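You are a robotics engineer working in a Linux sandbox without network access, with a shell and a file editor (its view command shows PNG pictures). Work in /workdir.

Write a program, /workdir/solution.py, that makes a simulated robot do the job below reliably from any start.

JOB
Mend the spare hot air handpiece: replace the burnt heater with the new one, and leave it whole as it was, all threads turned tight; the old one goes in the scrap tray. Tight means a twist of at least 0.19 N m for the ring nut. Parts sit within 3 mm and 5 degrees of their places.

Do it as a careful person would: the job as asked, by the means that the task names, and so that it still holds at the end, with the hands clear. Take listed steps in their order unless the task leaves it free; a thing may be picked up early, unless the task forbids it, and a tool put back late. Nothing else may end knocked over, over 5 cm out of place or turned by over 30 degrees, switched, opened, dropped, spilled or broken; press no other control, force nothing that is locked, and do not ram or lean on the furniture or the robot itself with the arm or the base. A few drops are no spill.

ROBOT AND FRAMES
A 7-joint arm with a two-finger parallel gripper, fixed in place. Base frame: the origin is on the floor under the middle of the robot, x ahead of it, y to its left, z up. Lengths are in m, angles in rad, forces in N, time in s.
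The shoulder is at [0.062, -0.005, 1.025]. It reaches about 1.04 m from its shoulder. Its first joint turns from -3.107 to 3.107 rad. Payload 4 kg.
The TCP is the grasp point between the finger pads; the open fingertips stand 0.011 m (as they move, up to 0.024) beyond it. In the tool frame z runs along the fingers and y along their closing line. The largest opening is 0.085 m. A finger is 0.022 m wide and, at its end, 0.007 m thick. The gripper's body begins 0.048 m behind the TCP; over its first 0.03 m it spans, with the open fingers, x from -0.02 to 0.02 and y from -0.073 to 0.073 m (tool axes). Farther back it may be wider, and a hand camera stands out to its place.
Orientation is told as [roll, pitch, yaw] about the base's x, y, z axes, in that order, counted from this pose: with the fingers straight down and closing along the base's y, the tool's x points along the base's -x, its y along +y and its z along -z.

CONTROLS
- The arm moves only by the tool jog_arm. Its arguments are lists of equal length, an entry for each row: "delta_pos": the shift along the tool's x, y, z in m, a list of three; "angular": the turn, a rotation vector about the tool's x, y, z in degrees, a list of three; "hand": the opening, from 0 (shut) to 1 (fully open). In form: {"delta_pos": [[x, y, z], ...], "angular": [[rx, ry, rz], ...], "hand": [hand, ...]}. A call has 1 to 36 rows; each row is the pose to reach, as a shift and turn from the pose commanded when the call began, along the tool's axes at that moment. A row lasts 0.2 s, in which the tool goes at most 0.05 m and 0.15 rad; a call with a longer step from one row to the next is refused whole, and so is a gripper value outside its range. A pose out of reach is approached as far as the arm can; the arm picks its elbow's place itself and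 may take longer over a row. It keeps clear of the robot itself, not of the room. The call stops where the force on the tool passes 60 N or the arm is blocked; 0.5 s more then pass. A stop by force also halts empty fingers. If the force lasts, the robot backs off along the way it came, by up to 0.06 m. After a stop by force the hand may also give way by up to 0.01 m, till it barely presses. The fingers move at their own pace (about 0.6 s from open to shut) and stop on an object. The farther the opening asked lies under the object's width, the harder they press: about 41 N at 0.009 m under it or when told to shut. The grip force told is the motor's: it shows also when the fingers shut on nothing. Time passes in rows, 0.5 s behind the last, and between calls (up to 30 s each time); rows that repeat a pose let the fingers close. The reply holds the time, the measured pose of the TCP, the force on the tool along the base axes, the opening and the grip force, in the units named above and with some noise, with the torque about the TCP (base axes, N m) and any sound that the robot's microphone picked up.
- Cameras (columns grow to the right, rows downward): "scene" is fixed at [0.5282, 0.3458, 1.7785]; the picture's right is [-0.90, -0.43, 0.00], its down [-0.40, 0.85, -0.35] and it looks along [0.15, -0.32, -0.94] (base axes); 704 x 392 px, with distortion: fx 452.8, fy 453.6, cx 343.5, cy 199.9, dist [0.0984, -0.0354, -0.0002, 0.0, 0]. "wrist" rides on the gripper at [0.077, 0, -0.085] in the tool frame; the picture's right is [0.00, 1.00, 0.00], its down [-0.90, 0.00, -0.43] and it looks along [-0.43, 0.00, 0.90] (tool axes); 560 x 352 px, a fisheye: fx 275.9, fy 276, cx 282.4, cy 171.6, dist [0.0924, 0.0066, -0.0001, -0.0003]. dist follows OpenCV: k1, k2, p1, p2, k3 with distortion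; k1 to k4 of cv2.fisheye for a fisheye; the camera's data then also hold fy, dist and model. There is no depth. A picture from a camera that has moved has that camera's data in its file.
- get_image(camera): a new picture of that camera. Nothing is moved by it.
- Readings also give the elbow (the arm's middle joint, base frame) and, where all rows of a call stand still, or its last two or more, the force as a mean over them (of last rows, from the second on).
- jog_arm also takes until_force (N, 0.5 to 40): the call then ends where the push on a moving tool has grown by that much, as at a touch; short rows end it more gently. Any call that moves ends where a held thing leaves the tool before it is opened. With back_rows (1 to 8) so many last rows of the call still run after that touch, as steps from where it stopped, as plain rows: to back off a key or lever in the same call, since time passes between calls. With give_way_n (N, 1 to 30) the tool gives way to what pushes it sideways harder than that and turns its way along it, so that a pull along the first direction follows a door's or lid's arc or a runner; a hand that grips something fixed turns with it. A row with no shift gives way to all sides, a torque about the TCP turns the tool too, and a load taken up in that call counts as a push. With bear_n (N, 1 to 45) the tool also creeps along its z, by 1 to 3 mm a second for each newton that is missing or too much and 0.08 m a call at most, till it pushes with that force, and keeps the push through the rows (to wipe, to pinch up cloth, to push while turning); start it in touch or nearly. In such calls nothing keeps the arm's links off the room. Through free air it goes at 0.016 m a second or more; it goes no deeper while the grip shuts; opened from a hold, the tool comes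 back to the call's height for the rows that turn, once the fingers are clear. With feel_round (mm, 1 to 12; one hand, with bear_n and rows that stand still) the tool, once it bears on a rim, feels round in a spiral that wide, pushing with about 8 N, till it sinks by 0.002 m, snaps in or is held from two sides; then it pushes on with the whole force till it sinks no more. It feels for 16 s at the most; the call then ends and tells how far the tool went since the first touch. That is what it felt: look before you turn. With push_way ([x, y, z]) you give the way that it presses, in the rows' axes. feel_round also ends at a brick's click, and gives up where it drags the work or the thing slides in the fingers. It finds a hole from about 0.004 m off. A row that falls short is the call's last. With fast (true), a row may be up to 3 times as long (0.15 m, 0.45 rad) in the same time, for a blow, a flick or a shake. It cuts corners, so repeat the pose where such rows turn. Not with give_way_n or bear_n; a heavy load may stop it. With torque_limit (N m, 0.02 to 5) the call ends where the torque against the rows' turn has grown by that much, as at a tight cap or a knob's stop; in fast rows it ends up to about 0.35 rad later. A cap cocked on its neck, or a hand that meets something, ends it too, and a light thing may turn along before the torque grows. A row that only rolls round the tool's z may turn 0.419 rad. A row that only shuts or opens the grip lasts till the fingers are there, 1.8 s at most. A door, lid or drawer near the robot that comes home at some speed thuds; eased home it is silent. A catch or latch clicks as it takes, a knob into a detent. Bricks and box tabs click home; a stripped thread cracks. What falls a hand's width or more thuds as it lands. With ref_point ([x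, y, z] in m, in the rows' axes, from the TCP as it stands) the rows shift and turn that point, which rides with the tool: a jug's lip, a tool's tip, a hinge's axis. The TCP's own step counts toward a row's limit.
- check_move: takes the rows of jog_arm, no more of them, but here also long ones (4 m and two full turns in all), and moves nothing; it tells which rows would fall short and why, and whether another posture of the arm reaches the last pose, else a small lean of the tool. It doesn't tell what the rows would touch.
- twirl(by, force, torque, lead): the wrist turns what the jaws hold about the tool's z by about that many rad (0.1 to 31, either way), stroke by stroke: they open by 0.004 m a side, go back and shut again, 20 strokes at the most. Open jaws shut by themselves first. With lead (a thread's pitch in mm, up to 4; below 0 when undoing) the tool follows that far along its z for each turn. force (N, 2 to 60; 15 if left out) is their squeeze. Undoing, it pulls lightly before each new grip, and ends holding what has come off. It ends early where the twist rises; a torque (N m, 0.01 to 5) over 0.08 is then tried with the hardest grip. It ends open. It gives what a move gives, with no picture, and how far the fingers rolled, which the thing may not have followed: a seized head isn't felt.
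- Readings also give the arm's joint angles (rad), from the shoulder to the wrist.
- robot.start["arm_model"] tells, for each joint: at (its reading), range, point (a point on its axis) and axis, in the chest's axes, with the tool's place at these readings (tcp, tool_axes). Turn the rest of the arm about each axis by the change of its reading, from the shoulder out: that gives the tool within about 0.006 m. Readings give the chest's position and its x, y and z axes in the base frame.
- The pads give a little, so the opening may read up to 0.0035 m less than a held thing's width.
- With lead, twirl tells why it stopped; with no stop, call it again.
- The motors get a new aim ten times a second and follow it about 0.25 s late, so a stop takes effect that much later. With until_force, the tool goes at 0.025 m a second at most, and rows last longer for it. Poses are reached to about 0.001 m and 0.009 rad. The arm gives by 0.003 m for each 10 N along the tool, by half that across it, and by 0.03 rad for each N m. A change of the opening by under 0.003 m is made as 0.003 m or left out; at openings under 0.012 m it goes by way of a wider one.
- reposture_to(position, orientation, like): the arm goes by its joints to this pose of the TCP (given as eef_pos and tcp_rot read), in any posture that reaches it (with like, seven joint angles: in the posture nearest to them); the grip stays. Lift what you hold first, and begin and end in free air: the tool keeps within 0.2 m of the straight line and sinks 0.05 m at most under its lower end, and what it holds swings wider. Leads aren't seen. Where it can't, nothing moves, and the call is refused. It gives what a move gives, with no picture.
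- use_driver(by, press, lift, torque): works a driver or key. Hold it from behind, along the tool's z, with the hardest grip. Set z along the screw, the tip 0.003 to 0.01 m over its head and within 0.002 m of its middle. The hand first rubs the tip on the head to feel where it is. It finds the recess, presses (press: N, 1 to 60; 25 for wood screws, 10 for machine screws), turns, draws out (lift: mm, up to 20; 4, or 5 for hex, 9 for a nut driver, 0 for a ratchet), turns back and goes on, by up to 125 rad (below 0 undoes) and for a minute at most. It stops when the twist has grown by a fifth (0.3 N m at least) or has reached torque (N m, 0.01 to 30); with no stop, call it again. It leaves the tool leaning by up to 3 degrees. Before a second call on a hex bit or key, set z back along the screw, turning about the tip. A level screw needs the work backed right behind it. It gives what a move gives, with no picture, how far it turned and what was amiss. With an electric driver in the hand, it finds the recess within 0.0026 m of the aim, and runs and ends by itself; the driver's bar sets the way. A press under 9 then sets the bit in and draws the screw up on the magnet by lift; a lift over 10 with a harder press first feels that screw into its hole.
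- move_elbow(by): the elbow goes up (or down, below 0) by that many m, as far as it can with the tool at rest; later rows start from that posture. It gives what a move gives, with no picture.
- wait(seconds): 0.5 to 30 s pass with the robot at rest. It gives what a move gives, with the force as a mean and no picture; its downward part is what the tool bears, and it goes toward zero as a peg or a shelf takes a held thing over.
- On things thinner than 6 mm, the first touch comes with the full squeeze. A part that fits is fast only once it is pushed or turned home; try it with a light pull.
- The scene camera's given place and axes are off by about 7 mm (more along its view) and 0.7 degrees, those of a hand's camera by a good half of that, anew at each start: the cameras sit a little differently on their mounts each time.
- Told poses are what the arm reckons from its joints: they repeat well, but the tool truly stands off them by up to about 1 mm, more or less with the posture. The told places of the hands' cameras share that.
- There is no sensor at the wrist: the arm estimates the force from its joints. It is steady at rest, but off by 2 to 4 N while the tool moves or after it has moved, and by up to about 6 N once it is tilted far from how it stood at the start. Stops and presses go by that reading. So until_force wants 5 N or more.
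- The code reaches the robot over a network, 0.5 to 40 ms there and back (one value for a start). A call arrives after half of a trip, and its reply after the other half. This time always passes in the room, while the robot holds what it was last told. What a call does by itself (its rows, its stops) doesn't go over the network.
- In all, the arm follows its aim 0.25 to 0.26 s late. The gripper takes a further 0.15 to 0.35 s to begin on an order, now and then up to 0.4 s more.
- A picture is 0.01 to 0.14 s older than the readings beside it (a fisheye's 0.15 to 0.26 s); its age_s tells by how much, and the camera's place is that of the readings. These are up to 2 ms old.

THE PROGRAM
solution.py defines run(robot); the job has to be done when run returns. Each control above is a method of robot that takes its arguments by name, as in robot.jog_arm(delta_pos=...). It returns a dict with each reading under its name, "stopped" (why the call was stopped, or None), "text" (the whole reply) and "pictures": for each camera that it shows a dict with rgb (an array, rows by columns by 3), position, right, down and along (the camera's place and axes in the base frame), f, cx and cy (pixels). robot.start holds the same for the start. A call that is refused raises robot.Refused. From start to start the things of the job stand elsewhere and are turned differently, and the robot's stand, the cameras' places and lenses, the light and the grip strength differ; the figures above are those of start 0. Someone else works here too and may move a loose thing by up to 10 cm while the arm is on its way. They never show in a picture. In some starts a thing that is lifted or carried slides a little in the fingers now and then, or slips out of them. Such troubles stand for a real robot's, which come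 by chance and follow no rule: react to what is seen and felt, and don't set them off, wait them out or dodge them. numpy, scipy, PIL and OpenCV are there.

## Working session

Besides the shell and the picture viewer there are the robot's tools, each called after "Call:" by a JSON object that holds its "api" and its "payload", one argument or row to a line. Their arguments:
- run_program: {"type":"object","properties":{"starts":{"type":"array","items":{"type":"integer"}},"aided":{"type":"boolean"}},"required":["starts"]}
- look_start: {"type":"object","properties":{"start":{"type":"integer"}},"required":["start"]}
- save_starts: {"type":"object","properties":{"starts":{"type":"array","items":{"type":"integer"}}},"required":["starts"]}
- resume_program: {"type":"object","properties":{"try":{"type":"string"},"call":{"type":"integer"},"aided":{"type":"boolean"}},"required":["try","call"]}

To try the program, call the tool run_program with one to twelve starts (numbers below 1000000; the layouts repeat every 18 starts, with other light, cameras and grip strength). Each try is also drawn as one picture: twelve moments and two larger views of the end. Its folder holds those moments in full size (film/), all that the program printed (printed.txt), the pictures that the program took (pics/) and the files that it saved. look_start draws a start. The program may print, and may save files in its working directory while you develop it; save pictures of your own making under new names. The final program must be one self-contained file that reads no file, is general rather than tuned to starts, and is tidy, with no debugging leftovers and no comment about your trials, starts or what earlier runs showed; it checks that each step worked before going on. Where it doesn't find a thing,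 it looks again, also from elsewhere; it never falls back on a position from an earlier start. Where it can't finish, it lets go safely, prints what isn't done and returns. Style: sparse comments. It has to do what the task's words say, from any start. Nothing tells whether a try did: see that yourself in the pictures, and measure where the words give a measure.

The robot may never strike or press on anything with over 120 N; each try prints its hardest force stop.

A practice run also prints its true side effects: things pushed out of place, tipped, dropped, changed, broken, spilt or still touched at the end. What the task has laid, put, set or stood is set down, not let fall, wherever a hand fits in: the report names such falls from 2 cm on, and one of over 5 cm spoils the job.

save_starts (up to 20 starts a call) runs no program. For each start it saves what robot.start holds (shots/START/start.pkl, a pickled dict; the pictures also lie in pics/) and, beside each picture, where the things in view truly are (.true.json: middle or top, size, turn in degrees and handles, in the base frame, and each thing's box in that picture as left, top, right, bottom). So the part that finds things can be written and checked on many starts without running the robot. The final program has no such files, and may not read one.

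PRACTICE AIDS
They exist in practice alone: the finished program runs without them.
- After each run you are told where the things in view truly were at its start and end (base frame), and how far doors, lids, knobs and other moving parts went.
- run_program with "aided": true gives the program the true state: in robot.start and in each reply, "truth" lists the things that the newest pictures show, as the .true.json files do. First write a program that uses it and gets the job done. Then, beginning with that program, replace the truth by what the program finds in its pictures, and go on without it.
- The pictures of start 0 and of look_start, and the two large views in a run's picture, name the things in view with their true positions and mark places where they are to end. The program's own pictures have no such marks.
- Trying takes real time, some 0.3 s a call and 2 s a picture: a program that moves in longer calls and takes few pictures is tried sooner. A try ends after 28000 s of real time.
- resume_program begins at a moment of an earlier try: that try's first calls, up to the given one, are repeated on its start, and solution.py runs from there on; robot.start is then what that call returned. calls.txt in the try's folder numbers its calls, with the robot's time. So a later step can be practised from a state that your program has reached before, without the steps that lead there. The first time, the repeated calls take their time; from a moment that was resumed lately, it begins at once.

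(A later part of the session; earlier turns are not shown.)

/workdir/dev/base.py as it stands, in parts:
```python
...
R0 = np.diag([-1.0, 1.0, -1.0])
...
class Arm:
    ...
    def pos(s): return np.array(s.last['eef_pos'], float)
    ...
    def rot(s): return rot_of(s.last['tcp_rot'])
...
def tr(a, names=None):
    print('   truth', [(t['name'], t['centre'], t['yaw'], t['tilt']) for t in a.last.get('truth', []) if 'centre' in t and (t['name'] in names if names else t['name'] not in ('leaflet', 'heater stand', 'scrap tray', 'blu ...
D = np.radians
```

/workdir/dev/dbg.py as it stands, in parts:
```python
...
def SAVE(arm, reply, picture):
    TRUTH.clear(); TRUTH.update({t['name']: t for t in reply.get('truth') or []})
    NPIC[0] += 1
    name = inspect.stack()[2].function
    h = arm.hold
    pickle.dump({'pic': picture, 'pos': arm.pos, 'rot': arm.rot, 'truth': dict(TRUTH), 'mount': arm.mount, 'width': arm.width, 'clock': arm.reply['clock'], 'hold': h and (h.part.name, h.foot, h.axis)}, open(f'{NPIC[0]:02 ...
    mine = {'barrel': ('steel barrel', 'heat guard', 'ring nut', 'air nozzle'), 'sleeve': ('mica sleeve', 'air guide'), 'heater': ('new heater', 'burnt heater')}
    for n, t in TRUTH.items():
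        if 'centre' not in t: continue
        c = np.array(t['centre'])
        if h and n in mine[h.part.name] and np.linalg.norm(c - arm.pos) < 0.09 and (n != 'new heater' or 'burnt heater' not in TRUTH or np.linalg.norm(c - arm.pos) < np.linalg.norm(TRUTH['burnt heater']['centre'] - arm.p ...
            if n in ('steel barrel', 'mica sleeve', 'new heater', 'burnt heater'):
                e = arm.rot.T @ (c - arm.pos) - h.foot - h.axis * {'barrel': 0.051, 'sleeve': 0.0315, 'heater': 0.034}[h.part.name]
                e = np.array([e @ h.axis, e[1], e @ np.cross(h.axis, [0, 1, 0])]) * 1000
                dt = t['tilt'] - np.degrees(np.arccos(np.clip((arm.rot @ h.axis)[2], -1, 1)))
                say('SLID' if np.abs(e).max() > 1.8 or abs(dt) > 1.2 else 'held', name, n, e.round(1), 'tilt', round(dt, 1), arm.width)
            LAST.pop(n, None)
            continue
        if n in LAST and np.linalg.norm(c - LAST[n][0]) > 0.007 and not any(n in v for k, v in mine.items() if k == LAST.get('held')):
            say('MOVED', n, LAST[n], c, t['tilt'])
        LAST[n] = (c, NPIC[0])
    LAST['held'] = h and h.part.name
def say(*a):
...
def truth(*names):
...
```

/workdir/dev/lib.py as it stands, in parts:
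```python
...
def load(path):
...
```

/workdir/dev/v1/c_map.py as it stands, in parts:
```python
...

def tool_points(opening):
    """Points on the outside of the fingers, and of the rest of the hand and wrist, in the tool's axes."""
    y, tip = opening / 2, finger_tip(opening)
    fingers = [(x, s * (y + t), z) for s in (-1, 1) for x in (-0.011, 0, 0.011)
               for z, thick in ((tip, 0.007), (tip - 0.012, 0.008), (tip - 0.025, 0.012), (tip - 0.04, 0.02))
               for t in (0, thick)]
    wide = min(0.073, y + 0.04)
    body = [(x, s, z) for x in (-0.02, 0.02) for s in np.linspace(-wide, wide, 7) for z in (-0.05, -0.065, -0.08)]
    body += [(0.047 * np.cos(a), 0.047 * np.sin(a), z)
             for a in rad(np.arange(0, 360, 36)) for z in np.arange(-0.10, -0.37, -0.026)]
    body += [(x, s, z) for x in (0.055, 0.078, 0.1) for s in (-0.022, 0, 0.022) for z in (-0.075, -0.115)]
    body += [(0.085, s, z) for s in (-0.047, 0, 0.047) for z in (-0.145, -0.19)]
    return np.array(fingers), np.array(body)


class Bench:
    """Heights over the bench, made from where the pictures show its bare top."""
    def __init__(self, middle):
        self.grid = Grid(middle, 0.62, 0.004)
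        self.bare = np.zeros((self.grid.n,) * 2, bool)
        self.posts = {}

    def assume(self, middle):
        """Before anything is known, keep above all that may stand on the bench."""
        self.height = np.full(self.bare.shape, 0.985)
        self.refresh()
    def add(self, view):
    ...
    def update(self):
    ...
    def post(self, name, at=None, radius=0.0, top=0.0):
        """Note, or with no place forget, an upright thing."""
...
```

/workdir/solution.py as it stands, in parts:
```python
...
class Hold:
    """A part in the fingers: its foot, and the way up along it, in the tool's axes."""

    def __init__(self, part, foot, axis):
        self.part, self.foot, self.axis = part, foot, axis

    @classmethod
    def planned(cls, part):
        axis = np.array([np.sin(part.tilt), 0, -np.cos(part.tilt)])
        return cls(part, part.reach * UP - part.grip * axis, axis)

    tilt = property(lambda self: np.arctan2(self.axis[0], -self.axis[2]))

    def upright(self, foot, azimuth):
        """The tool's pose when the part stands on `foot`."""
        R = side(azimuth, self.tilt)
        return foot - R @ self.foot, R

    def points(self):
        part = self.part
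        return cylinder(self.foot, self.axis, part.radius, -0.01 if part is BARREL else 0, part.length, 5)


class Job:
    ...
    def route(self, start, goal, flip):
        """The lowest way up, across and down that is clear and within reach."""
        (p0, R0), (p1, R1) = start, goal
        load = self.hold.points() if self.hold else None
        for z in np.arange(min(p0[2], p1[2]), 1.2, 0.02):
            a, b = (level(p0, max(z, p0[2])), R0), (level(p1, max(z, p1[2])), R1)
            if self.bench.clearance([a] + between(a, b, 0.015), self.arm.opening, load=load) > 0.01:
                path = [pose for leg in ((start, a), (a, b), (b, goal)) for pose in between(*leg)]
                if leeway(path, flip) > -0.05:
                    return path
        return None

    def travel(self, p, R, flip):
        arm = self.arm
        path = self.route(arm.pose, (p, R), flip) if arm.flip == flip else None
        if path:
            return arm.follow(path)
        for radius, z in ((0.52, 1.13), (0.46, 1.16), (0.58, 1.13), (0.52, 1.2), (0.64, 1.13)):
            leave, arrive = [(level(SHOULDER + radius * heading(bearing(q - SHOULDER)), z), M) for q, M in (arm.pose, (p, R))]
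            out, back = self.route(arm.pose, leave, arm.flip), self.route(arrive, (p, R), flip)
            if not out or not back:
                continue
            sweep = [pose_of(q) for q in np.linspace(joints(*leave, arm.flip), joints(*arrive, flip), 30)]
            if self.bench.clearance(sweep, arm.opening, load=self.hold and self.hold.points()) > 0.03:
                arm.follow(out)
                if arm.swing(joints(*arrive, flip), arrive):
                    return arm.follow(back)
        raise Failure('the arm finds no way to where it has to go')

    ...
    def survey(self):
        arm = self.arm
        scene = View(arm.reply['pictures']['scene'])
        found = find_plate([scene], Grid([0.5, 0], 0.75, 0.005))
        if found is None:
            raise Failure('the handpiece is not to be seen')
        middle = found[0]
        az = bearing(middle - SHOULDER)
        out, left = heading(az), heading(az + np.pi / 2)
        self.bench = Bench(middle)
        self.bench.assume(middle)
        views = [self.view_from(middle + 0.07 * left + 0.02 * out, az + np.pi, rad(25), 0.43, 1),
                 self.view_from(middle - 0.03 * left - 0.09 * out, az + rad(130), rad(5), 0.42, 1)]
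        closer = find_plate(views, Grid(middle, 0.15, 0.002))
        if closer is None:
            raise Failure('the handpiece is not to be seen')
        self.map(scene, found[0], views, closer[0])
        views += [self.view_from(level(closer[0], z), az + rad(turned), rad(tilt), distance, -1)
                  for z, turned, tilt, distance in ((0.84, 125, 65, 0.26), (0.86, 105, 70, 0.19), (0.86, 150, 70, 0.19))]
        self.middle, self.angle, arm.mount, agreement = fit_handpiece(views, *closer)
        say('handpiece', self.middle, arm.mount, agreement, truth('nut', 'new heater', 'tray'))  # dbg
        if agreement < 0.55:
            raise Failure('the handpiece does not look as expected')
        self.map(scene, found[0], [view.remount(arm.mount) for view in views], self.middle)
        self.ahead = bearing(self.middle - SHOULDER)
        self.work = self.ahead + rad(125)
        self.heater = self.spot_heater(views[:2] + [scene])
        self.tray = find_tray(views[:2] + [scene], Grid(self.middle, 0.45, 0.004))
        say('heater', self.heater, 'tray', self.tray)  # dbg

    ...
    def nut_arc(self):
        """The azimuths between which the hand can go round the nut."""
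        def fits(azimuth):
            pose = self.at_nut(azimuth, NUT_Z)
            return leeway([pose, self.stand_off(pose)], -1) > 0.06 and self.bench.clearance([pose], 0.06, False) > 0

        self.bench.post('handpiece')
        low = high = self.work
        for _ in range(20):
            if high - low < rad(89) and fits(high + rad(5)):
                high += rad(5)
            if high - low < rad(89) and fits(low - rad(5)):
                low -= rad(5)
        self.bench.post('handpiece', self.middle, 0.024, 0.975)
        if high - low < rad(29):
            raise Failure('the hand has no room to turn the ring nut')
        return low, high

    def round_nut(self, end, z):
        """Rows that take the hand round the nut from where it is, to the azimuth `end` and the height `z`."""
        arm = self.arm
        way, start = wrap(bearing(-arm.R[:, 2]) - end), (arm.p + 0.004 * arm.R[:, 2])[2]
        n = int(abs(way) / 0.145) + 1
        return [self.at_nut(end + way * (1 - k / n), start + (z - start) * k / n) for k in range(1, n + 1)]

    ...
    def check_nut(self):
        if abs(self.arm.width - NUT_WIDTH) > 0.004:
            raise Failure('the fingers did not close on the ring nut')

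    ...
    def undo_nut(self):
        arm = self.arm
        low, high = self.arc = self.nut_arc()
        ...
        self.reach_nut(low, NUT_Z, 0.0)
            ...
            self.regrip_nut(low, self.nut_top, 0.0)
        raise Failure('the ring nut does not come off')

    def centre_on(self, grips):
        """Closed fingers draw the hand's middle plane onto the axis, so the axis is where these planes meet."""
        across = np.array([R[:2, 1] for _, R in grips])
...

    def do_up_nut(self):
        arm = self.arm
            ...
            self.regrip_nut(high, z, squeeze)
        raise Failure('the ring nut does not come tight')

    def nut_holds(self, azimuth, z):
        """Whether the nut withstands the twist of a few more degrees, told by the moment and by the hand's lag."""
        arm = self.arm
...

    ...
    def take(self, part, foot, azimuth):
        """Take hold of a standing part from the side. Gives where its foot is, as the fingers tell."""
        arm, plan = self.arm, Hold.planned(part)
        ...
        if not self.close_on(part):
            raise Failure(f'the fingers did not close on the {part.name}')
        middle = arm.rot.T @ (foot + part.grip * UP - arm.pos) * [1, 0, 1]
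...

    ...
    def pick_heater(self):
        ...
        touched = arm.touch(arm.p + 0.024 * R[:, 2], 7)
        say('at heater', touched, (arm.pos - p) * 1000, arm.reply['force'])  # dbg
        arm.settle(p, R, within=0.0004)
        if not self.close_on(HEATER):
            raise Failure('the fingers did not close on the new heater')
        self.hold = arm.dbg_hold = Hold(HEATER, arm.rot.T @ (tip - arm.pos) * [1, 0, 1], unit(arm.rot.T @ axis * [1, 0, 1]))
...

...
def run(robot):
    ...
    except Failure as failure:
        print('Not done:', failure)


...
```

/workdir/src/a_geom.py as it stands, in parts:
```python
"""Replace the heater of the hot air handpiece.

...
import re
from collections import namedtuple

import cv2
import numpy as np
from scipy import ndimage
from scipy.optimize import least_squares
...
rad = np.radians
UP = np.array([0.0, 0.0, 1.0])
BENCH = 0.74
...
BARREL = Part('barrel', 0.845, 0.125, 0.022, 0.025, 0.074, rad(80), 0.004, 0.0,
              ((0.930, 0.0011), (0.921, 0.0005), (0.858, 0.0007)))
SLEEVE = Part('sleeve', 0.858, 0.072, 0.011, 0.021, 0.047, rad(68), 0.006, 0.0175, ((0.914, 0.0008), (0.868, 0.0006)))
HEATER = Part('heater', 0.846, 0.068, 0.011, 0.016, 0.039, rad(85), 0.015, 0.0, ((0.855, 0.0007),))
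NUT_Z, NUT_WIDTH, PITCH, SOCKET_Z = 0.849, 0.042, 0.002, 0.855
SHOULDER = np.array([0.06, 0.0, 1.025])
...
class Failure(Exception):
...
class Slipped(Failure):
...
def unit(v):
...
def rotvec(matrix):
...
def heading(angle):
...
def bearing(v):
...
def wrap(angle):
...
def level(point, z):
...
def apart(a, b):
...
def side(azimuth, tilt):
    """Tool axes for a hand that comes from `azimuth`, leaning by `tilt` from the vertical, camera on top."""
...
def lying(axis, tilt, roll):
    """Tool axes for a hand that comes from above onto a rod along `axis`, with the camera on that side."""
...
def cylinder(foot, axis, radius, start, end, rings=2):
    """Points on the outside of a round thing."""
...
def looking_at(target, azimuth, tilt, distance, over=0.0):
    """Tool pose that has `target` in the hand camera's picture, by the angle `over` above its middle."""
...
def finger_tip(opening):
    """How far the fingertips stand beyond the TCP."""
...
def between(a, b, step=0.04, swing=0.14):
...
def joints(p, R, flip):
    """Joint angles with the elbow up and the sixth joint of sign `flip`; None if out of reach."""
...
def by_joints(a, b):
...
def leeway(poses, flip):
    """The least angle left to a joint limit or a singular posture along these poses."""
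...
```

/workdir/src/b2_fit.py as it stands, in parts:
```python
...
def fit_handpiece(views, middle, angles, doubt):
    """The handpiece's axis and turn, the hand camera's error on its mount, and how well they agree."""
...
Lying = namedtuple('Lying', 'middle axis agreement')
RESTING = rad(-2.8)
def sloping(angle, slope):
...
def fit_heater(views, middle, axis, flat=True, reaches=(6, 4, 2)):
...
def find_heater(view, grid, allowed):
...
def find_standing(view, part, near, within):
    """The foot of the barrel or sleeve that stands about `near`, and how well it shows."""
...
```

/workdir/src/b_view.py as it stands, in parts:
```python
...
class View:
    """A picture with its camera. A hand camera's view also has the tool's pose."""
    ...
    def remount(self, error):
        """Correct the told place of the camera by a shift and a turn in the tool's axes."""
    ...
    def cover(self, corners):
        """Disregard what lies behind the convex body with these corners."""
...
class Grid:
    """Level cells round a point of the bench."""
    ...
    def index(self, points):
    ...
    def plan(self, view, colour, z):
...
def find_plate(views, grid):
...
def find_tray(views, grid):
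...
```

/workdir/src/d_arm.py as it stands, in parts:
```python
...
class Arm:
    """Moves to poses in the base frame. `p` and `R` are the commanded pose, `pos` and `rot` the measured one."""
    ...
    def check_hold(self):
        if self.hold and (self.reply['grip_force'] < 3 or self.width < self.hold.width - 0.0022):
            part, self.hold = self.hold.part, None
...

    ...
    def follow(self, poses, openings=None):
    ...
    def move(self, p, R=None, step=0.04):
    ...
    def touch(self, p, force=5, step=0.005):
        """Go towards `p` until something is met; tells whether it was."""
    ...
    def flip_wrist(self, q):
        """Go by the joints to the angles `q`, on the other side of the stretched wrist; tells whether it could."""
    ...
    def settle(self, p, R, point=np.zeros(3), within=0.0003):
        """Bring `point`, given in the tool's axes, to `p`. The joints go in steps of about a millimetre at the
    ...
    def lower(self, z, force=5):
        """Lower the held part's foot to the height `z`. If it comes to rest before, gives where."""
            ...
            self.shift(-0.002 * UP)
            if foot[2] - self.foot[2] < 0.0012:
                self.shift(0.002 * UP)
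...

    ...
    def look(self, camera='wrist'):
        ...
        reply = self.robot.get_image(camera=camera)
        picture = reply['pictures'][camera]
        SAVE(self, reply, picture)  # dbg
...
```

```bash
cd /workdir && sed -i 's/if foot\[2\] - self.foot\[2\] < 0.0012:/if foot[2] - self.foot[2] < 0.001:/' src/d_arm.py && cat > src/e_job.py <<'EOF'


# ---------------------------------------------------------------- the job

class Hold:
    """A part in the fingers: its foot, and the way up along it, in the tool's axes."""

    def __init__(self, part, foot, axis, width=0.0, doubt=0.0005):
        self.part, self.foot, self.axis, self.width, self.doubt = part, foot, axis, width, doubt

    @classmethod
    def planned(cls, part):
        axis = np.array([np.sin(part.tilt), 0, -np.cos(part.tilt)])
        return cls(part, part.reach * UP - part.grip * axis, axis)

    tilt = property(lambda self: np.arctan2(self.axis[0], -self.axis[2]))

    def upright(self, foot, azimuth):
        """The tool's pose when the part stands on `foot`."""
        R = side(azimuth, self.tilt)
        return foot - R @ self.foot, R

    def points(self):
        part = self.part
        return cylinder(self.foot, self.axis, part.radius, -0.01 if part is BARREL else 0, part.length, 5)


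def stand_off(pose, by=0.07):
    p, R = pose
    return p - by * unit(level(R[:, 2], 0)), R


def raised(pose, by):
    return pose[0] + by * UP, pose[1]


class Job:
    def __init__(self, robot):
        self.arm = Arm(robot)
        self.parked = {}

    # ------------------------------------------------------------ getting about

    def clearance(self, poses):
        hold = self.arm.hold
        return self.bench.clearance(poses, self.arm.opening, load=hold and hold.points())

    def route(self, start, goal, flip):
        """The lowest way up, across and down that is clear and within reach."""
        (p0, R0), (p1, R1) = start, goal
        for z in np.arange(min(p0[2], p1[2]), 1.2, 0.02):
            a, b = (level(p0, max(z, p0[2])), R0), (level(p1, max(z, p1[2])), R1)
            if self.clearance([a] + between(a, b, 0.015)) > 0.01:
                path = [pose for leg in ((start, a), (a, b), (b, goal)) for pose in between(*leg)]
                if leeway(path, flip) > -0.05:
                    return path
        return None

    def travel(self, p, R, flip):
        """Go to a pose; `flip` is the sign of the sixth joint there."""
        arm = self.arm
        for radius, z in ((0.52, 1.13), (0.46, 1.16), (0.58, 1.13), (0.52, 1.2), (0.64, 1.13)):
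            path = self.route(arm.pose, (p, R), flip) if arm.flip == flip else None
            if path:
                return arm.follow(path)
            leave, arrive = [(level(SHOULDER + radius * heading(bearing(at - SHOULDER)), z), M) for at, M in (arm.pose, (p, R))]
            out, back = self.route(arm.pose, leave, arm.flip), self.route(arrive, (p, R), flip)
            if not out or not back:
                continue
            first, last = joints(*leave, arm.flip), joints(*arrive, flip)
            near, far = (first, first) if arm.flip == flip else [
                np.array([(first[0] + last[0]) / 2, 0.1, 0, 1.72, -np.pi / 2, 0.45 * sign, (first[6] + last[6]) / 2])
                for sign in (arm.flip, flip)]
            before, after = by_joints(first, near), by_joints(far, last)
            if self.clearance(before + after) > 0.03:
                arm.follow(out + before)
                if arm.flip == flip or arm.flip_wrist(far):
                    return arm.follow(between(arm.pose, after[0]) + after[1:] + back)
        raise Failure('the arm finds no way to where it has to go')

    # ------------------------------------------------------------ looking round

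    def view_from(self, target, azimuth, tilt, distance, flip):
        self.travel(*looking_at(target, azimuth, tilt, distance), flip)
        return self.arm.look()

    def search(self, name, find, near):
        """Look from above at the bench about `near`, from one side after the other, till `find` sees the thing."""
        for target in (near, (near + self.middle) / 2, 0.75 * near + 0.25 * level(SHOULDER, near[2])):
            for turned, tilt, distance in ((180, 15, 0.36), (125, 5, 0.38), (235, 5, 0.38)):
                pose = looking_at(target, bearing(target - SHOULDER) + rad(turned), rad(tilt), distance, rad(8))
                if leeway([pose], 1) > 0.05 and self.clearance([pose]) > 0.03:
                    self.travel(*pose, 1)
                    found = find(self.arm.look())
                    say('search', name, found)  # dbg
                    if found:
                        return found
        raise Failure(f'the {name} is not to be seen')

    def survey(self):
        arm = self.arm
        scene = View(arm.reply['pictures']['scene'])
        found = find_plate([scene], Grid([0.5, 0], 0.75, 0.005))
        if found is None:
            raise Failure('the handpiece is not to be seen')
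        middle = found[0]
        az = bearing(middle - SHOULDER)
        out, left = heading(az), heading(az + np.pi / 2)
        self.bench = Bench(middle)
        views = [self.view_from(middle + 0.07 * left + 0.02 * out, az + np.pi, rad(25), 0.43, 1),
                 self.view_from(middle - 0.03 * left - 0.09 * out, az + rad(130), rad(5), 0.42, 1)]
        closer = find_plate(views, Grid(middle, 0.15, 0.002))
        if closer is None:
            raise Failure('the handpiece is not to be seen')
        self.map(scene, found[0], views, closer[0])
        views += [self.view_from(level(closer[0], z), az + rad(turned), rad(tilt), distance, -1)
                  for z, turned, tilt, distance in ((0.84, 125, 65, 0.26), (0.86, 105, 70, 0.19), (0.86, 150, 70, 0.19))]
        self.middle, self.angle, arm.mount, agreement = fit_handpiece(views, closer[0], closer[1] + rad([0, 90]), 0.1)
        say('handpiece', self.middle, arm.mount, agreement, truth('nut', 'new heater', 'tray'))  # dbg
        if agreement < 0.55:
            raise Failure('the handpiece does not look as expected')
        self.views = [view.remount(arm.mount) for view in views]
        self.map(scene, found[0], views, self.middle)
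        self.work = bearing(self.middle - SHOULDER) + rad(125)
        self.heater = next(filter(None, (self.heater_in(view, self.middle, 0.45) for view in views[:2] + [scene])), None)
        self.tray = find_tray(views[:2] + [scene], Grid(self.middle, 0.45, 0.004))
        say('heater', self.heater, 'tray', self.tray)  # dbg

    def map(self, scene, plate, views, middle):
        scene.p = scene.told[0] + middle - plate
        self.bench = Bench(middle)
        for view in views + [scene]:
            view.cover(cylinder(middle, UP, 0.03 if view is scene else 0.022, 0.02, 0.23))
            self.bench.add(view)
        self.bench.update()
        self.bench.post('clamp', middle, 0.062, 0.78)
        self.bench.post('handpiece', middle, 0.024, 0.975)

    def heater_in(self, view, near, within):
        grid, bench = Grid(near, within, 0.002 if within > 0.15 else 0.001), self.bench
        return find_heater(view, grid, ((bench.height < BENCH + 0.04) & (bench.from_edge > 0))[bench.grid.index(grid.xy)])

    def stump(self, top):
        """Note how high the handpiece now stands."""
        self.bench.post('handpiece', self.middle, 0.024, top)

    # ------------------------------------------------------------ the ring nut

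    def at_nut(self, azimuth, z):
        R = side(azimuth, rad(65))
        return level(self.middle, z) - 0.004 * R[:, 2], R

    def nut_arc(self):
        """The azimuths between which the hand can go round the nut."""
        def fits(azimuth):
            pose = self.at_nut(azimuth, NUT_Z)
            return leeway([pose, stand_off(pose)], -1) > 0.06 and self.bench.clearance([pose], 0.06, False) > 0

        self.stump(BENCH)
        low = high = self.work
        for _ in range(20):
            if high - low < rad(89) and fits(high + rad(5)):
                high += rad(5)
            if high - low < rad(89) and fits(low - rad(5)):
                low -= rad(5)
        self.stump(0.975)
        if high - low < rad(29):
            raise Failure('the hand has no room to turn the ring nut')
        return low, high

    def round_nut(self, end, z):
        """Rows that take the hand round the nut from where it is, to the azimuth `end` and the height `z`."""
        arm = self.arm
        way, start = wrap(bearing(-arm.R[:, 2]) - end), (arm.p + 0.004 * arm.R[:, 2])[2]
        n = int(abs(way) / 0.145) + 1
        return [self.at_nut(end + way * (1 - k / n), start + (z - start) * k / n) for k in range(1, n + 1)]

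    def reach_nut(self, azimuth, z, squeeze):
        arm, pose = self.arm, self.at_nut(azimuth, z)
        arm.fingers(0.066)
        self.travel(*stand_off(pose), -1)
        arm.move(*pose, step=0.02)
        arm.fingers(squeeze)
        self.check_nut()

    def regrip_nut(self, azimuth, z, squeeze):
        arm = self.arm
        rows = [arm.pose] + self.round_nut(azimuth, z)
        arm.follow(rows + rows[-1:] * 2, [0.056] * (len(rows) + 1) + [squeeze])
        self.check_nut()

    def check_nut(self):
        if abs(self.arm.width - NUT_WIDTH) > 0.004:
            raise Failure('the fingers did not close on the ring nut')

    def leave_nut(self):
        self.arm.fingers(0.066)
        self.arm.move(*stand_off(self.arm.pose), step=0.02)

    def undo_nut(self):
        arm = self.arm
        low, high = self.arc = self.nut_arc()
        say('arc', np.degrees(low - self.work) + 125, np.degrees(high - self.work) + 125)  # dbg
        self.reach_nut(low, NUT_Z, 0.0)
        self.undone, grips = 0.0, []
        while self.undone < 12 * np.pi:
            self.undone += high - low
            self.nut_top = NUT_Z + min(PITCH * self.undone / (2 * np.pi), 0.007)
            grips.append((arm.pos, arm.rot))
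            arm.follow(self.round_nut(high, self.nut_top))
            grips.append((arm.pos, arm.rot))
            if len(grips) in (2, 6, 14):
                self.centre_on(grips[-8:])
            if self.undone > 5.6 * np.pi:
                before = arm.pos[2]
                arm.shift(0.005 * UP)
                risen = arm.pos[2] - before
                arm.shift(-0.005 * UP)
                say('undone', self.undone / 2 / np.pi, 'risen', risen, arm.reply['grip_force'])  # dbg
                if risen > 0.003:
                    self.centre_on(grips[-16:])
                    arm.mount = fit_handpiece(self.views, self.middle, [self.angle], 0.00003)[2]
                    say('mount', arm.mount)  # dbg
                    return self.leave_nut()
            self.regrip_nut(low, self.nut_top, 0.0)
        raise Failure('the ring nut does not come off')

    def centre_on(self, grips):
        """Closed fingers draw the hand's middle plane onto the axis, so the axis is where these planes meet."""
        across = np.array([R[:2, 1] for _, R in grips])
        offsets = [R[:, 1] @ (p - level(self.middle, p[2])) for p, R in grips]
        shift = np.linalg.solve(across.T @ across + 0.05 * np.eye(2), across.T @ offsets)
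        self.middle = self.middle + level(shift, 0)
        say('centre', self.middle, shift * 1000)  # dbg

    def do_up_nut(self):
        arm = self.arm
        low, high = self.arc
        self.reach_nut(high, self.nut_top, 0.0)
        # With a moderate grip the pads slip long before the thread can strip.
        squeeze = 0.0 if arm.reply['grip_force'] < 30 else NUT_WIDTH - 0.004
        done = 0.0
        while done < self.undone + 3 * np.pi:
            z = max(self.nut_top - PITCH * (done + high - low) / (2 * np.pi), NUT_Z) - (0.002 if done < np.pi else 0.0005)
            stopped = arm.rows(self.round_nut(low, z), torque_limit=0.55)
            azimuth = high - wrap(high - bearing(-arm.R[:, 2]))
            done += high - azimuth
            say('done', done / 2 / np.pi, stopped and 'stopped', arm.reply['moment'][2], np.degrees(rotvec(arm.rot @ arm.R.T)[2]), arm.reply['grip_force'], arm.pos[2])  # dbg
            if done > self.undone - np.pi and self.nut_holds(azimuth, z):
                return self.leave_nut()
            self.regrip_nut(high, z, squeeze)
        raise Failure('the ring nut does not come tight')

    def nut_holds(self, azimuth, z):
        """Whether the nut withstands the twist of a few more degrees, told by the moment and by the hand's lag."""
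        arm = self.arm
        felt = []
        for k in (1, 2, 3, 4):
            arm.follow([self.at_nut(azimuth - rad(1.5 * k), z)] * 2)
            felt.append((arm.reply['moment'][2], np.degrees(rotvec(arm.rot @ arm.R.T)[2])))
        moment, lag = np.mean(felt[1:], axis=0)
        say('holds', np.array(felt).T.round(2).tolist())  # dbg
        return moment > 0.38 and lag > 0.75

    # ------------------------------------------------------------ upright parts

    def close_on(self, part, foot, axis, doubt=0.0005):
        """Shut the fingers on a part; they draw it into their middle plane. Tells whether they have it."""
        arm = self.arm
        arm.fingers(min(part.width + 0.005, arm.opening), part.squeeze, part.squeeze)
        if abs(arm.width - part.width + 0.0006) > 0.002:
            arm.fingers(part.width + 0.012)
            return False
        flat = np.array([1, 0, 1])
        arm.hold = Hold(part, arm.rot.T @ (foot - arm.pos) * flat, unit(arm.rot.T @ axis * flat), arm.width, doubt)
        return True

    def take(self, part, foot, azimuth, doubt=0.0005):
        """Take hold of a standing part from the side."""
        arm, pose = self.arm, Hold.planned(part).upright(foot, azimuth)
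        arm.fingers(0.06)
        self.travel(*stand_off(pose), -1)
        arm.settle(*pose)
        if not self.close_on(part, foot, UP, doubt):
            arm.move(*stand_off(pose), step=0.02)
            raise Slipped(f'the fingers did not close on the {part.name}')
        arm.look()  # dbg

    def draw_off(self, part, stump):
        """Take a part from the handpiece and lift it clear of what stays, which reaches the height `stump`."""
        arm = self.arm
        self.take(part, level(self.middle, part.seat), self.work)
        arm.move(*arm.hold.upright(level(self.middle, part.seat + 0.012), self.work), step=0.003)
        arm.move(*arm.hold.upright(level(self.middle, stump + 0.024), self.work), step=0.008)
        self.stump(stump)
        arm.look()  # dbg

    def stance(self, part, spot):
        """An azimuth from which the hand can get at the part standing on `spot`, or None."""
        for turned in (125, 115, 135, 105, 145, 95, 155, 85, 165, 75):
            azimuth = bearing(spot - SHOULDER) + rad(turned)
            pose = Hold.planned(part).upright(spot, azimuth)
            poses = [pose, stand_off(pose, 0.035), stand_off(pose)]
            if leeway(poses, -1) > 0.12 and self.bench.clearance(poses, 0.06) > 0.002:
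                return azimuth
        return None

    def free_places(self, need):
        """Places with `need` of room round them, out of the way of the work; the best first."""
        bench, way = self.bench, heading(self.work)
        room = bench.room()
        places = []
        for xy in self.middle[:2] + np.mgrid[-0.3:0.301:0.02, -0.3:0.301:0.02].reshape(2, -1).T:
            spot, cell = level(xy, BENCH), bench.grid.index(xy)
            offset = spot - self.middle
            from_hand = np.linalg.norm(offset - way * np.clip(offset @ way, 0, 0.45))
            from_heater = apart(spot, self.heater.middle) if self.heater else 1.0
            if room[cell] > need and bench.from_edge[cell] > 0.05:
                places.append((min(room[cell], 0.07) + min(bench.from_edge[cell], 0.11) + 0.6 * min(from_heater, 0.2)
                               - 0.45 * np.linalg.norm(offset) - (min(from_hand, from_heater) < 0.115), spot))
        return [spot for _, spot in sorted(places, key=lambda place: -place[0])]

    def let_go(self):
        arm = self.arm
        width, arm.hold = arm.hold.part.width, None
        arm.fingers(width + 0.006, 0.06)
        arm.move(*stand_off(arm.pose), step=0.02)

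    def park(self):
        """Stand the held part on the bench."""
        arm, part = self.arm, self.arm.hold.part
        for spot in self.free_places(0.04):
            azimuth = self.stance(part, spot)
            if azimuth is not None and self.route(arm.pose, arm.hold.upright(spot + 0.025 * UP, azimuth), -1):
                break
        else:
            raise Failure(f'there is no free place for the {part.name}')
        say('park', spot, np.degrees(azimuth - bearing(spot - SHOULDER)))  # dbg
        self.travel(*arm.hold.upright(spot + 0.025 * UP, azimuth), -1)
        arm.look()  # dbg
        foot = arm.lower(BENCH - 0.01)
        say('stands', foot, arm.foot, arm.reply['force'])  # dbg
        foot = level(arm.foot, BENCH)
        self.let_go()
        self.parked[part] = (foot, azimuth)
        self.bench.post(part.name, foot, part.radius + 0.002, BENCH + part.length)
        seen, score = find_standing(arm.look(), part, foot, 0.03)
        say('parked', (seen - foot) * 1000, score, truth(part.name))  # dbg

    def fetch(self, part):
        """Take a parked part up again, wherever it stands by now."""
        arm = self.arm
        (foot, azimuth), doubt = self.parked[part], 0.0005
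        arm.fingers(0.06)
        for rise in (0.13, 0, 0, 0):
            self.travel(*raised(stand_off(Hold.planned(part).upright(foot, azimuth), 0.07 + rise / 2), rise), -1)
            seen, score = find_standing(arm.look(), part, foot, 0.14)
            say('fetch', part.name, rise, (seen - foot) * 1000, score, truth(part.name))  # dbg
            if score < 0.55:
                seen = self.search(part.name, lambda view: next(
                    ((at,) for at, shown in [find_standing(view, part, foot, 0.2)] if shown > 0.5), None), foot)[0]
            elif apart(seen, foot) < (0.015 if rise else 0.0045):
                if not rise:
                    break
                continue
            self.bench.post(part.name)
            foot, azimuth, doubt = seen, self.stance(part, seen), 0.0015
            self.bench.post(part.name, foot, part.radius + 0.002, BENCH + part.length)
            if azimuth is None:
                raise Failure(f'the hand cannot get at the {part.name}')
        self.take(part, foot, azimuth, doubt)
        del self.parked[part]
        self.bench.post(part.name)
        arm.shift(0.02 * UP, 0.008)

    def put_in(self):
        """Lower the held part into its place. Where it lands on a rim, it is lifted a little and tried where the
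        opening is then likeliest to be. Tells whether it got home."""
        arm, hold, part = self.arm, self.arm.hold, self.arm.hold.part
        axes = np.array([heading(self.work), heading(self.work + np.pi / 2)])
        spots = np.stack(np.mgrid[-60:61, -30:31], axis=-1) * 1e-4
        belief = sum(share / np.prod(spread) * np.exp(-0.5 * np.sum((spots / spread) ** 2, axis=-1))
                     for share, spread in ((0.9, (hold.doubt + 0.0001, 0.0004)), (0.1, (0.0025, 0.001))))
        rims, z, R = list(part.rims), part.rims[0][0] + 0.014, side(self.work, hold.tilt)
        self.travel(*hold.upright(level(self.middle, z + 0.014), self.work), -1)
        arm.look()  # dbg

        def likeliest():
            chance = ndimage.gaussian_filter(belief, 3.5)
            return self.middle + spots.reshape(-1, 2)[chance.argmax()] @ axes

        for _ in range(30):
            arm.settle(level(likeliest(), z), R, hold.foot)
            foot = arm.lower(part.seat - 0.006)
            say('hop', (axes @ (likeliest() - self.middle) * 1000).round(2), foot is not None and np.r_[axes @ (foot - self.middle), foot[2]] * 1000, arm.heater_fast)  # dbg
            if foot is None:
                break
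            miss = np.linalg.norm(spots - axes @ (foot - self.middle), axis=-1)
            while rims and foot[2] < rims[0][0] - 0.0045:
                belief *= 0.002 + special.expit((rims.pop(0)[1] + 0.0007 - miss) / 0.0002)
            if not rims and foot[2] < part.seat + 0.006:
                arm.settle(level(likeliest(), foot[2] + 0.0007), R, hold.foot)
                return True
            play = rims[0][1] if rims else 0.0005
            belief = ndimage.gaussian_filter(belief * (1 - 0.8 * special.expit((play - miss) / 0.00015)), 1)
            z = foot[2] + 0.0025
            arm.shift(0.003 * UP)
        arm.move(*hold.upright(level(arm.foot, part.rims[0][0] + 0.028), self.work), step=0.006)
        return False

    def put_back(self, part):
        """Tells whether the parked part went home with the heater still fast; else it is parked again."""
        self.fetch(part)
        if self.put_in():
            self.let_go()
            self.stump(part.seat + part.length + 0.003)
            self.arm.look()  # dbg
            say('back', truth(part.name, 'guide', 'new heater'))  # dbg
            if self.arm.heater_fast:
                return True
            self.draw_off(part, part.rims[0][0])
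        self.park()
        return False

    def close_up(self):
        for _ in range(4):
            if not self.arm.heater_fast:
                self.take(HEATER, level(self.middle, HEATER.seat), self.work)
                self.press_heater()
            if self.put_back(SLEEVE):
                if self.put_back(BARREL):
                    return
                self.draw_off(SLEEVE, SLEEVE.rims[0][0])
                self.park()
        raise Failure('the sleeve and the barrel do not go back on')

    # ------------------------------------------------------------ heaters

    def lying_pose(self, middle, directions):
        """A pose that lays the held heater down with its middle there, as nearly level as may be."""
        hold = self.arm.hold
        for slope, roll in sorted(((s, r) for s in (0, 6, 12, 18) for r in (0, -8, 8)), key=lambda o: np.hypot(*o)):
            for angle in directions:
                axis = sloping(angle, RESTING + rad(slope))
                R = lying(axis, hold.tilt, rad(roll))
                pose = middle + 0.009 * UP - R @ (hold.foot + hold.axis * HEATER.length / 2), R
                poses = [raised(pose, by) for by in (0, 0.04, 0.08)]
                if leeway(poses, 1) > 0.06 and self.bench.clearance(poses, 0.03, False) > 0:
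                    return pose
        return None

    def lay(self, pose):
        arm = self.arm
        arm.move(*raised(pose, 0.016), step=0.015)
        arm.lower(arm.foot[2] - 0.026)
        say('laid', arm.pos - pose[0])  # dbg
        arm.hold = None
        arm.fingers(arm.width + 0.005, 0.03)
        arm.move(*raised(pose, 0.08), step=0.015)

    def scrap_old_heater(self):
        arm = self.arm
        self.draw_off(HEATER, HEATER.rims[0][0])

        def tray_in(view, near):
            return find_tray([view], Grid(near, 0.22, 0.003))

        near = self.middle
        for _ in range(4):
            near, angle = self.tray or self.search('scrap tray', lambda view: tray_in(view, near), near)
            inward = bearing(SHOULDER - near)
            pose = self.lying_pose(near + 0.004 * UP, sorted(
                inward + rad(np.arange(-180, 180, 15)), key=lambda a: abs(wrap(a - inward)) + 2 * abs(np.sin(a - angle))))
            if pose is None:
                raise Failure('the hand cannot reach into the scrap tray')
            self.travel(*raised(pose, 0.08), 1)
            self.tray = tray_in(arm.look(), near)
            say('tray', self.tray, truth('tray'))  # dbg
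            if self.tray and apart(self.tray[0], near) < 0.012:
                self.lay(pose)
                self.bench.post('tray', near, 0.075, BENCH + 0.032)
                arm.look()  # dbg
                say('laid', truth('heater', 'tray'))  # dbg
                return
        raise Failure('the scrap tray does not stay in its place')

    def heater_grip(self, heater, views=(), spoilt=()):
        """The best pose and opening for taking the lying heater, and where along it."""
        tip, grid = heater.middle - heater.axis * HEATER.length / 2, Grid(heater.middle, 0.08, 0.001)
        bare = np.max([grid.plan(view, 'bench', BENCH) for view in views] or [np.ones((grid.n, grid.n))], axis=0)
        options = []
        for opening, tilt, roll, along in product((0.027, 0.0205), range(65, 121, 5), range(-20, 21, 5),
                                                  (0.027, 0.035, 0.041, 0.047, 0.053, 0.059, 0.065)):
            R = lying(heater.axis, rad(tilt), rad(roll))
            p = tip + along * heater.axis - 0.012 * R[:, 2]
            fingers = tool_points(opening)[0]
            p = p + R[:, 2] * max(0, BENCH + 0.001 - p[2] - (fingers @ R[2]).min()) / R[2, 2]
            beside = fingers[abs(fingers[:, 1]) > 0.0115] @ R.T + p
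            in_way = 1 - bare[grid.index(beside[beside[:, 2] < BENCH + 0.03])]
            options.append((abs(tilt - 85) + 2 * abs(roll) + 600 * abs(along - 0.041) + 15 * (opening < 0.025)
                            + 60 * (tilt > 95 or along < 0.034) + 60 * np.sum(in_way ** 2) + 200 * (along in spoilt),
                            (p, R), opening, along, (tilt, roll, np.sum(in_way ** 2))))
        for _, (p, R), opening, along, o in sorted(options, key=lambda option: option[0]):
            poses = [(p - back * R[:, 2], R) for back in (0, 0.03, 0.06)]
            if leeway(poses, 1) > 0 and self.bench.clearance(poses, opening, False) > 0:
                say('grip', o, opening, along)  # dbg
                return (p, R), opening, along
        raise Failure('the hand cannot get at the new heater')

    def study_heater(self):
        """Find the new heater and look at it closely from two places. Gives these views."""
        arm, near = self.arm, self.heater.middle if self.heater else self.middle
        for _ in range(4):
            heater = self.heater or self.search('new heater', lambda view: self.heater_in(view, near, 0.3), near)
            near, ((p, R), _, _) = heater.middle, self.heater_grip(heater)
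            away = np.sign((p - self.middle) @ R[:, 1])
            arm.fingers(0.06)
            views = []
            for offsets in (((-0.02, 0), (0, 0)), [(x, y * away) for y in (0.05, -0.05, 0.03, -0.03) for x in (-0.02, 0)]):
                poses = [(p + R @ [x, y, -back], R) for x, y in offsets for back in (0.07, 0.06, 0.09, 0.12)]
                pose = next((pose for pose in poses if leeway([pose], 1) > 0 and self.clearance([pose]) > 0.005), None)
                if pose:
                    self.travel(*pose, 1)
                    views.append(arm.look())
            self.heater = next(filter(None, (self.heater_in(view, near, 0.14) for view in views[::-1])), None)
            say('study', self.heater, truth('new heater'))  # dbg
            if self.heater and apart(self.heater.middle, near) < 0.02 and self.heater.axis @ heater.axis > 0.9:
                flat, free = [fit_heater(views, *self.heater[:2], lies, (9, 6, 4, 2)) for lies in (True, False)]
                say('fits', flat, free)  # dbg
                leans = len(views) > 1 and (free.middle[2] > flat.middle[2] + 0.003 or abs(free.axis[2] - flat.axis[2]) > 0.09)
                self.heater = free if leans and free.agreement > flat.agreement else flat
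                if self.heater.agreement > 0.55:
                    return views
        raise Failure('the new heater cannot be made out')

    def pick_heater(self):
        arm, spoilt = self.arm, []
        for _ in range(5):
            views = self.study_heater()
            (p, R), opening, along = self.heater_grip(self.heater, views, spoilt)
            middle, axis, _ = self.heater
            self.travel(p - 0.05 * R[:, 2], R, 1)
            arm.fingers(opening)
            arm.settle(p - 0.032 * R[:, 2], R)
            arm.touch(arm.p + 0.032 * R[:, 2], 7)
            say('at heater', (arm.pos - p) * 1000, arm.reply['force'])  # dbg
            if arm.pos[2] < p[2] + 0.003 and self.close_on(HEATER, middle - axis * HEATER.length / 2, axis, 0.0008):
                arm.look()  # dbg
                arm.shift(-0.06 * R[:, 2], 0.012)
                arm.look()  # dbg
                say('picked', arm.hold.foot, np.degrees(arm.hold.tilt))  # dbg
                return
            spoilt.append(along)
            arm.move(p - 0.06 * R[:, 2], R, 0.012)
        raise Failure('the fingers did not close on the new heater')

    def lay_aside(self):
        """Lay the held heater on a free place, turned so that it is easy to take."""
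        arm = self.arm
        self.heater = None
        for spot in sorted(self.free_places(0.06)[:60], key=lambda spot: abs(apart(spot, SHOULDER) - 0.5)):
            pose = self.lying_pose(spot, bearing(spot - SHOULDER) + rad(np.array([125, 90, 160, -125, -90])))
            if pose:
                self.travel(*raised(pose, 0.06), 1)
                self.heater = Lying(spot + 0.009 * UP, pose[1] @ arm.hold.axis, 1.0)
                return self.lay(pose)
        raise Failure('there is no free place for the heater')

    def press_heater(self):
        arm = self.arm
        for force in (24, 32):
            if not arm.heater_fast:
                arm.touch(arm.p - 0.03 * UP, force, 0.002)
                say('pressed', (arm.foot - level(self.middle, HEATER.seat)) * 1000, arm.heater_fast)  # dbg
        self.let_go()
        self.stump(HEATER.seat + HEATER.length)
        if not arm.heater_fast:
            raise Failure('the new heater does not snap into its socket')

    def fit_new_heater(self):
        arm = self.arm
        for _ in range(6):
            try:
                self.pick_heater()
                hold = arm.hold
                from_foot, depth = -hold.foot @ hold.axis, finger_tip(arm.width) - (hold.foot - hold.axis * (hold.foot @ hold.axis))[2]
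                say('hold', from_foot, depth)  # dbg
                if hold.tilt < rad(97) and 0.032 < from_foot < 0.06 and depth > 0.004 and self.put_in():
                    self.heater = None
                    return self.press_heater()
                self.lay_aside()
            except Slipped as slip:
                say('SLIPPED', slip)  # dbg
                self.heater = None
        raise Failure('the new heater does not go into its socket')

    def do(self):
        self.survey()
        self.undo_nut()
        for part in (BARREL, SLEEVE):
            self.draw_off(part, part.rims[0][0])
            self.park()
        self.scrap_old_heater()
        self.fit_new_heater()
        self.close_up()
        self.do_up_nut()
        self.view_from(level(self.middle, 0.84), self.work, rad(65), 0.26, -1)
        say('end', truth(''))  # dbg


def run(robot):
    job = Job(robot)
    try:
        job.do()
    except Failure as failure:
        print('Not done:', failure)
        say('FAIL', failure)  # dbg
        job.arm.look(); job.arm.look('scene')  # dbg
EOF
python3 - <<'EOF'
s=open('/workdir/src/a_geom.py').read()
s=s.replace('from collections import namedtuple\n','from collections import namedtuple\nfrom functools import lru_cache\nfrom itertools import product\n').replace('from scipy import ndimage','from scipy import ndimage, special')
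open('/workdir/src/a_geom.py','w').write(s)
s=open('/workdir/src/c_map.py').read()
s=s.replace('def tool_points','@lru_cache\ndef tool_points')
s=s.replace('''        self.posts = {}

    def assume(self, middle):
        """Before anything is known, keep above all that may stand on the bench."""
        self.height''','''        self.posts = {}
        self.height''')
open('/workdir/src/c_map.py','w').write(s)
EOF
./build.sh src/e_job.py; sed -n 1,20p dev/base.py; ls dev
```

```text
import numpy as np, cv2, pickle
from scipy.spatial.transform import Rotation as Rot

R0 = np.diag([-1.0, 1.0, -1.0])
UP = np.array([0, 0, 1.0])

def unit(v):
    v = np.asarray(v, float); return v / np.linalg.norm(v)
def rot_of(rpy):
    return Rot.from_euler('xyz', rpy).as_matrix() @ R0
def rpy_of(R):
    return Rot.from_matrix(R @ R0).as_euler('xyz')
def rotv(v):
    return Rot.from_rotvec(v).as_matrix()
def down(yaw):
    return rot_of([0, 0, yaw])
def frame(z, x):
    z = unit(z); x = unit(np.asarray(x, float) - z * np.dot(x, z))
    return np.column_stack([x, np.cross(z, x), z])

base.py
card.py
col.py
dbg.py
e1.py
e2.py
e3.py
k1.py
k2.py
lib.py
mont.py
sol_020.py
t1.py
t2.py
t3.py
t4.py
t5.py
t6.py
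t_fit.py
t_fit2.py
t_heat.py
t_map.py
t_scene.py
v1
views.py
x1.py
x2.py
x3.py
```

```bash
cd /workdir && f=$(find shots/0 -name '*scene.true.json'); python3 -c "
import json;d=json.load(open('$f'));print(d.keys()); print({k:(v if not isinstance(v,list) else v[:1]) for k,v in d.items()})" | cut -c1-600; sed -i "s/recursive=True)\[0\]))}/recursive=True)[0]))['things']}/" dev/mock.py; python3 dev/mock.py 0 2>&1 | tail -40
```

```text
dict_keys(['time_s', 'things'])
{'time_s': 0.0, 'things': [{'name': 'steel barrel', 'centre': [0.701, -0.057, 0.896], 'size': [0.03, 0.03, 0.102], 'yaw': -135.0, 'tilt': 0, 'foot_top_z': [0.845, 0.947], 'box': [345, 154, 356, 164]}]}
multiprocessing.pool.RemoteTraceback: 
"""
Traceback (most recent call last):
  File "/workdir/dev/mock.py", line 42, in trial
    tray=level(T['scrap tray']['centre'],BENCH),rad(T['scrap tray']['yaw'])
               ~^^^^^^^^^^^^^^
KeyError: 'scrap tray'
"""

The above exception was the direct cause of the following exception:

Traceback (most recent call last):
  File "/workdir/dev/mock.py", line 67, in <module>
    for x in p.imap(trial,[(n,n+int(sys.argv[1])) for n in (map(int,sys.argv[2:]) if sys.argv[2:] else range(18))]): print(x,flush=True)
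             ~~~~~~^^^^^^^^^^^^^^^^^^^^^^^^^^^^^^^^^^^^^^^^^^^^^^^^^^^^^^^^^^^^^^^^^^^^^^^^^^^^^^^^^^^^^^^^^^^^^^^^
KeyError: 'scrap tray'
```

```bash
cd /workdir && python3 - <<'EOF'
s=open('dev/mock.py').read()
s=s.replace("scene=View(start['pictures']['scene']); mid=level(T['ring nut']['centre'],BENCH)","scene=View(start['pictures']['scene']); mid=level(next(T[k] for k in ('ring nut','steel barrel','air nozzle','heat guard') if k in T)['centre'],BENCH)")
s=s.replace("tray=level(T['scrap tray']['centre'],BENCH),rad(T['scrap tray']['yaw'])","tray=(level(T['scrap tray']['centre'],BENCH),rad(T['scrap tray']['yaw'])) if 'scrap tray' in T else (mid+[0.03,0.2,0],0.3)")
open('dev/mock.py','w').write(s)
EOF
python3 dev/mock.py 0 2>&1 | tail -60
```

```text
14 14 Traceback (most recent call last):
  File "/workdir/dev/mock.py", line 59, in trial
    try: job.do(); res='ok'
         ~~~~~~^^
  File "<string>", line 1351, in do
  File "<string>", line 1042, in draw_off
  File "<string>", line 1031, in take
  File "<string>", line 695, in fingers
  File "<string>", line 641, in follow
  File "<string>", line 626, in rows
  File "/workdir/dev/mock.py", line 33, in jog_arm
    return s.reply('heard: snap' if 'press_heater' in f else 'heard: pop' if 'draw_off' in f and s.part is HEATER else '')
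                                                                                                 ^^^^^^
AttributeError: 'Robot' object has no attribute 'part'. Did you mean: 'start'?
 t 113 cpu 1 least 0.07 flips 1 relay 0 r 0.70 
15 15 Traceback (most recent call last):
  File "/workdir/dev/mock.py", line 59, in trial
    try: job.do(); res='ok'
         ~~~~~~^^
  File "<string>", line 1351, in do
  File "<string>", line 1042, in draw_off
  File "<string>", line 1031, in take
  File "<string>", line 695, in fingers
  File "<string>", line 641, in follow
  File "<string>", line 626, in rows
  File "/workdir/dev/mock.py", line 33, in jog_arm
    return s.reply('heard: snap' if 'press_heater' in f else 'heard: pop' if 'draw_off' in f and s.part is HEATER else '')
                                                                                                 ^^^^^^
AttributeError: 'Robot' object has no attribute 'part'. Did you mean: 'start'?
 t 111 cpu 1 least 0.06 flips 1 relay 0 r 0.74 
16 16 Traceback (most recent call last):
  File "/workdir/dev/mock.py", line 59, in trial
    try: job.do(); res='ok'
         ~~~~~~^^
  File "<string>", line 1351, in do
  File "<string>", line 1042, in draw_off
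  File "<string>", line 1031, in take
  File "<string>", line 695, in fingers
  File "<string>", line 641, in follow
  File "<string>", line 626, in rows
  File "/workdir/dev/mock.py", line 33, in jog_arm
    return s.reply('heard: snap' if 'press_heater' in f else 'heard: pop' if 'draw_off' in f and s.part is HEATER else '')
                                                                                                 ^^^^^^
AttributeError: 'Robot' object has no attribute 'part'. Did you mean: 'start'?
 t 114 cpu 1 least -0.03 flips 1 relay 0 r 0.81 
17 17 Traceback (most recent call last):
  File "/workdir/dev/mock.py", line 59, in trial
    try: job.do(); res='ok'
         ~~~~~~^^
  File "<string>", line 1351, in do
  File "<string>", line 1042, in draw_off
  File "<string>", line 1031, in take
  File "<string>", line 695, in fingers
  File "<string>", line 641, in follow
  File "<string>", line 626, in rows
  File "/workdir/dev/mock.py", line 33, in jog_arm
    return s.reply('heard: snap' if 'press_heater' in f else 'heard: pop' if 'draw_off' in f and s.part is HEATER else '')
                                                                                                 ^^^^^^
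AttributeError: 'Robot' object has no attribute 'part'. Did you mean: 'start'?
 t 110 cpu 1 least 0.06 flips 1 relay 0 r 0.66 
```

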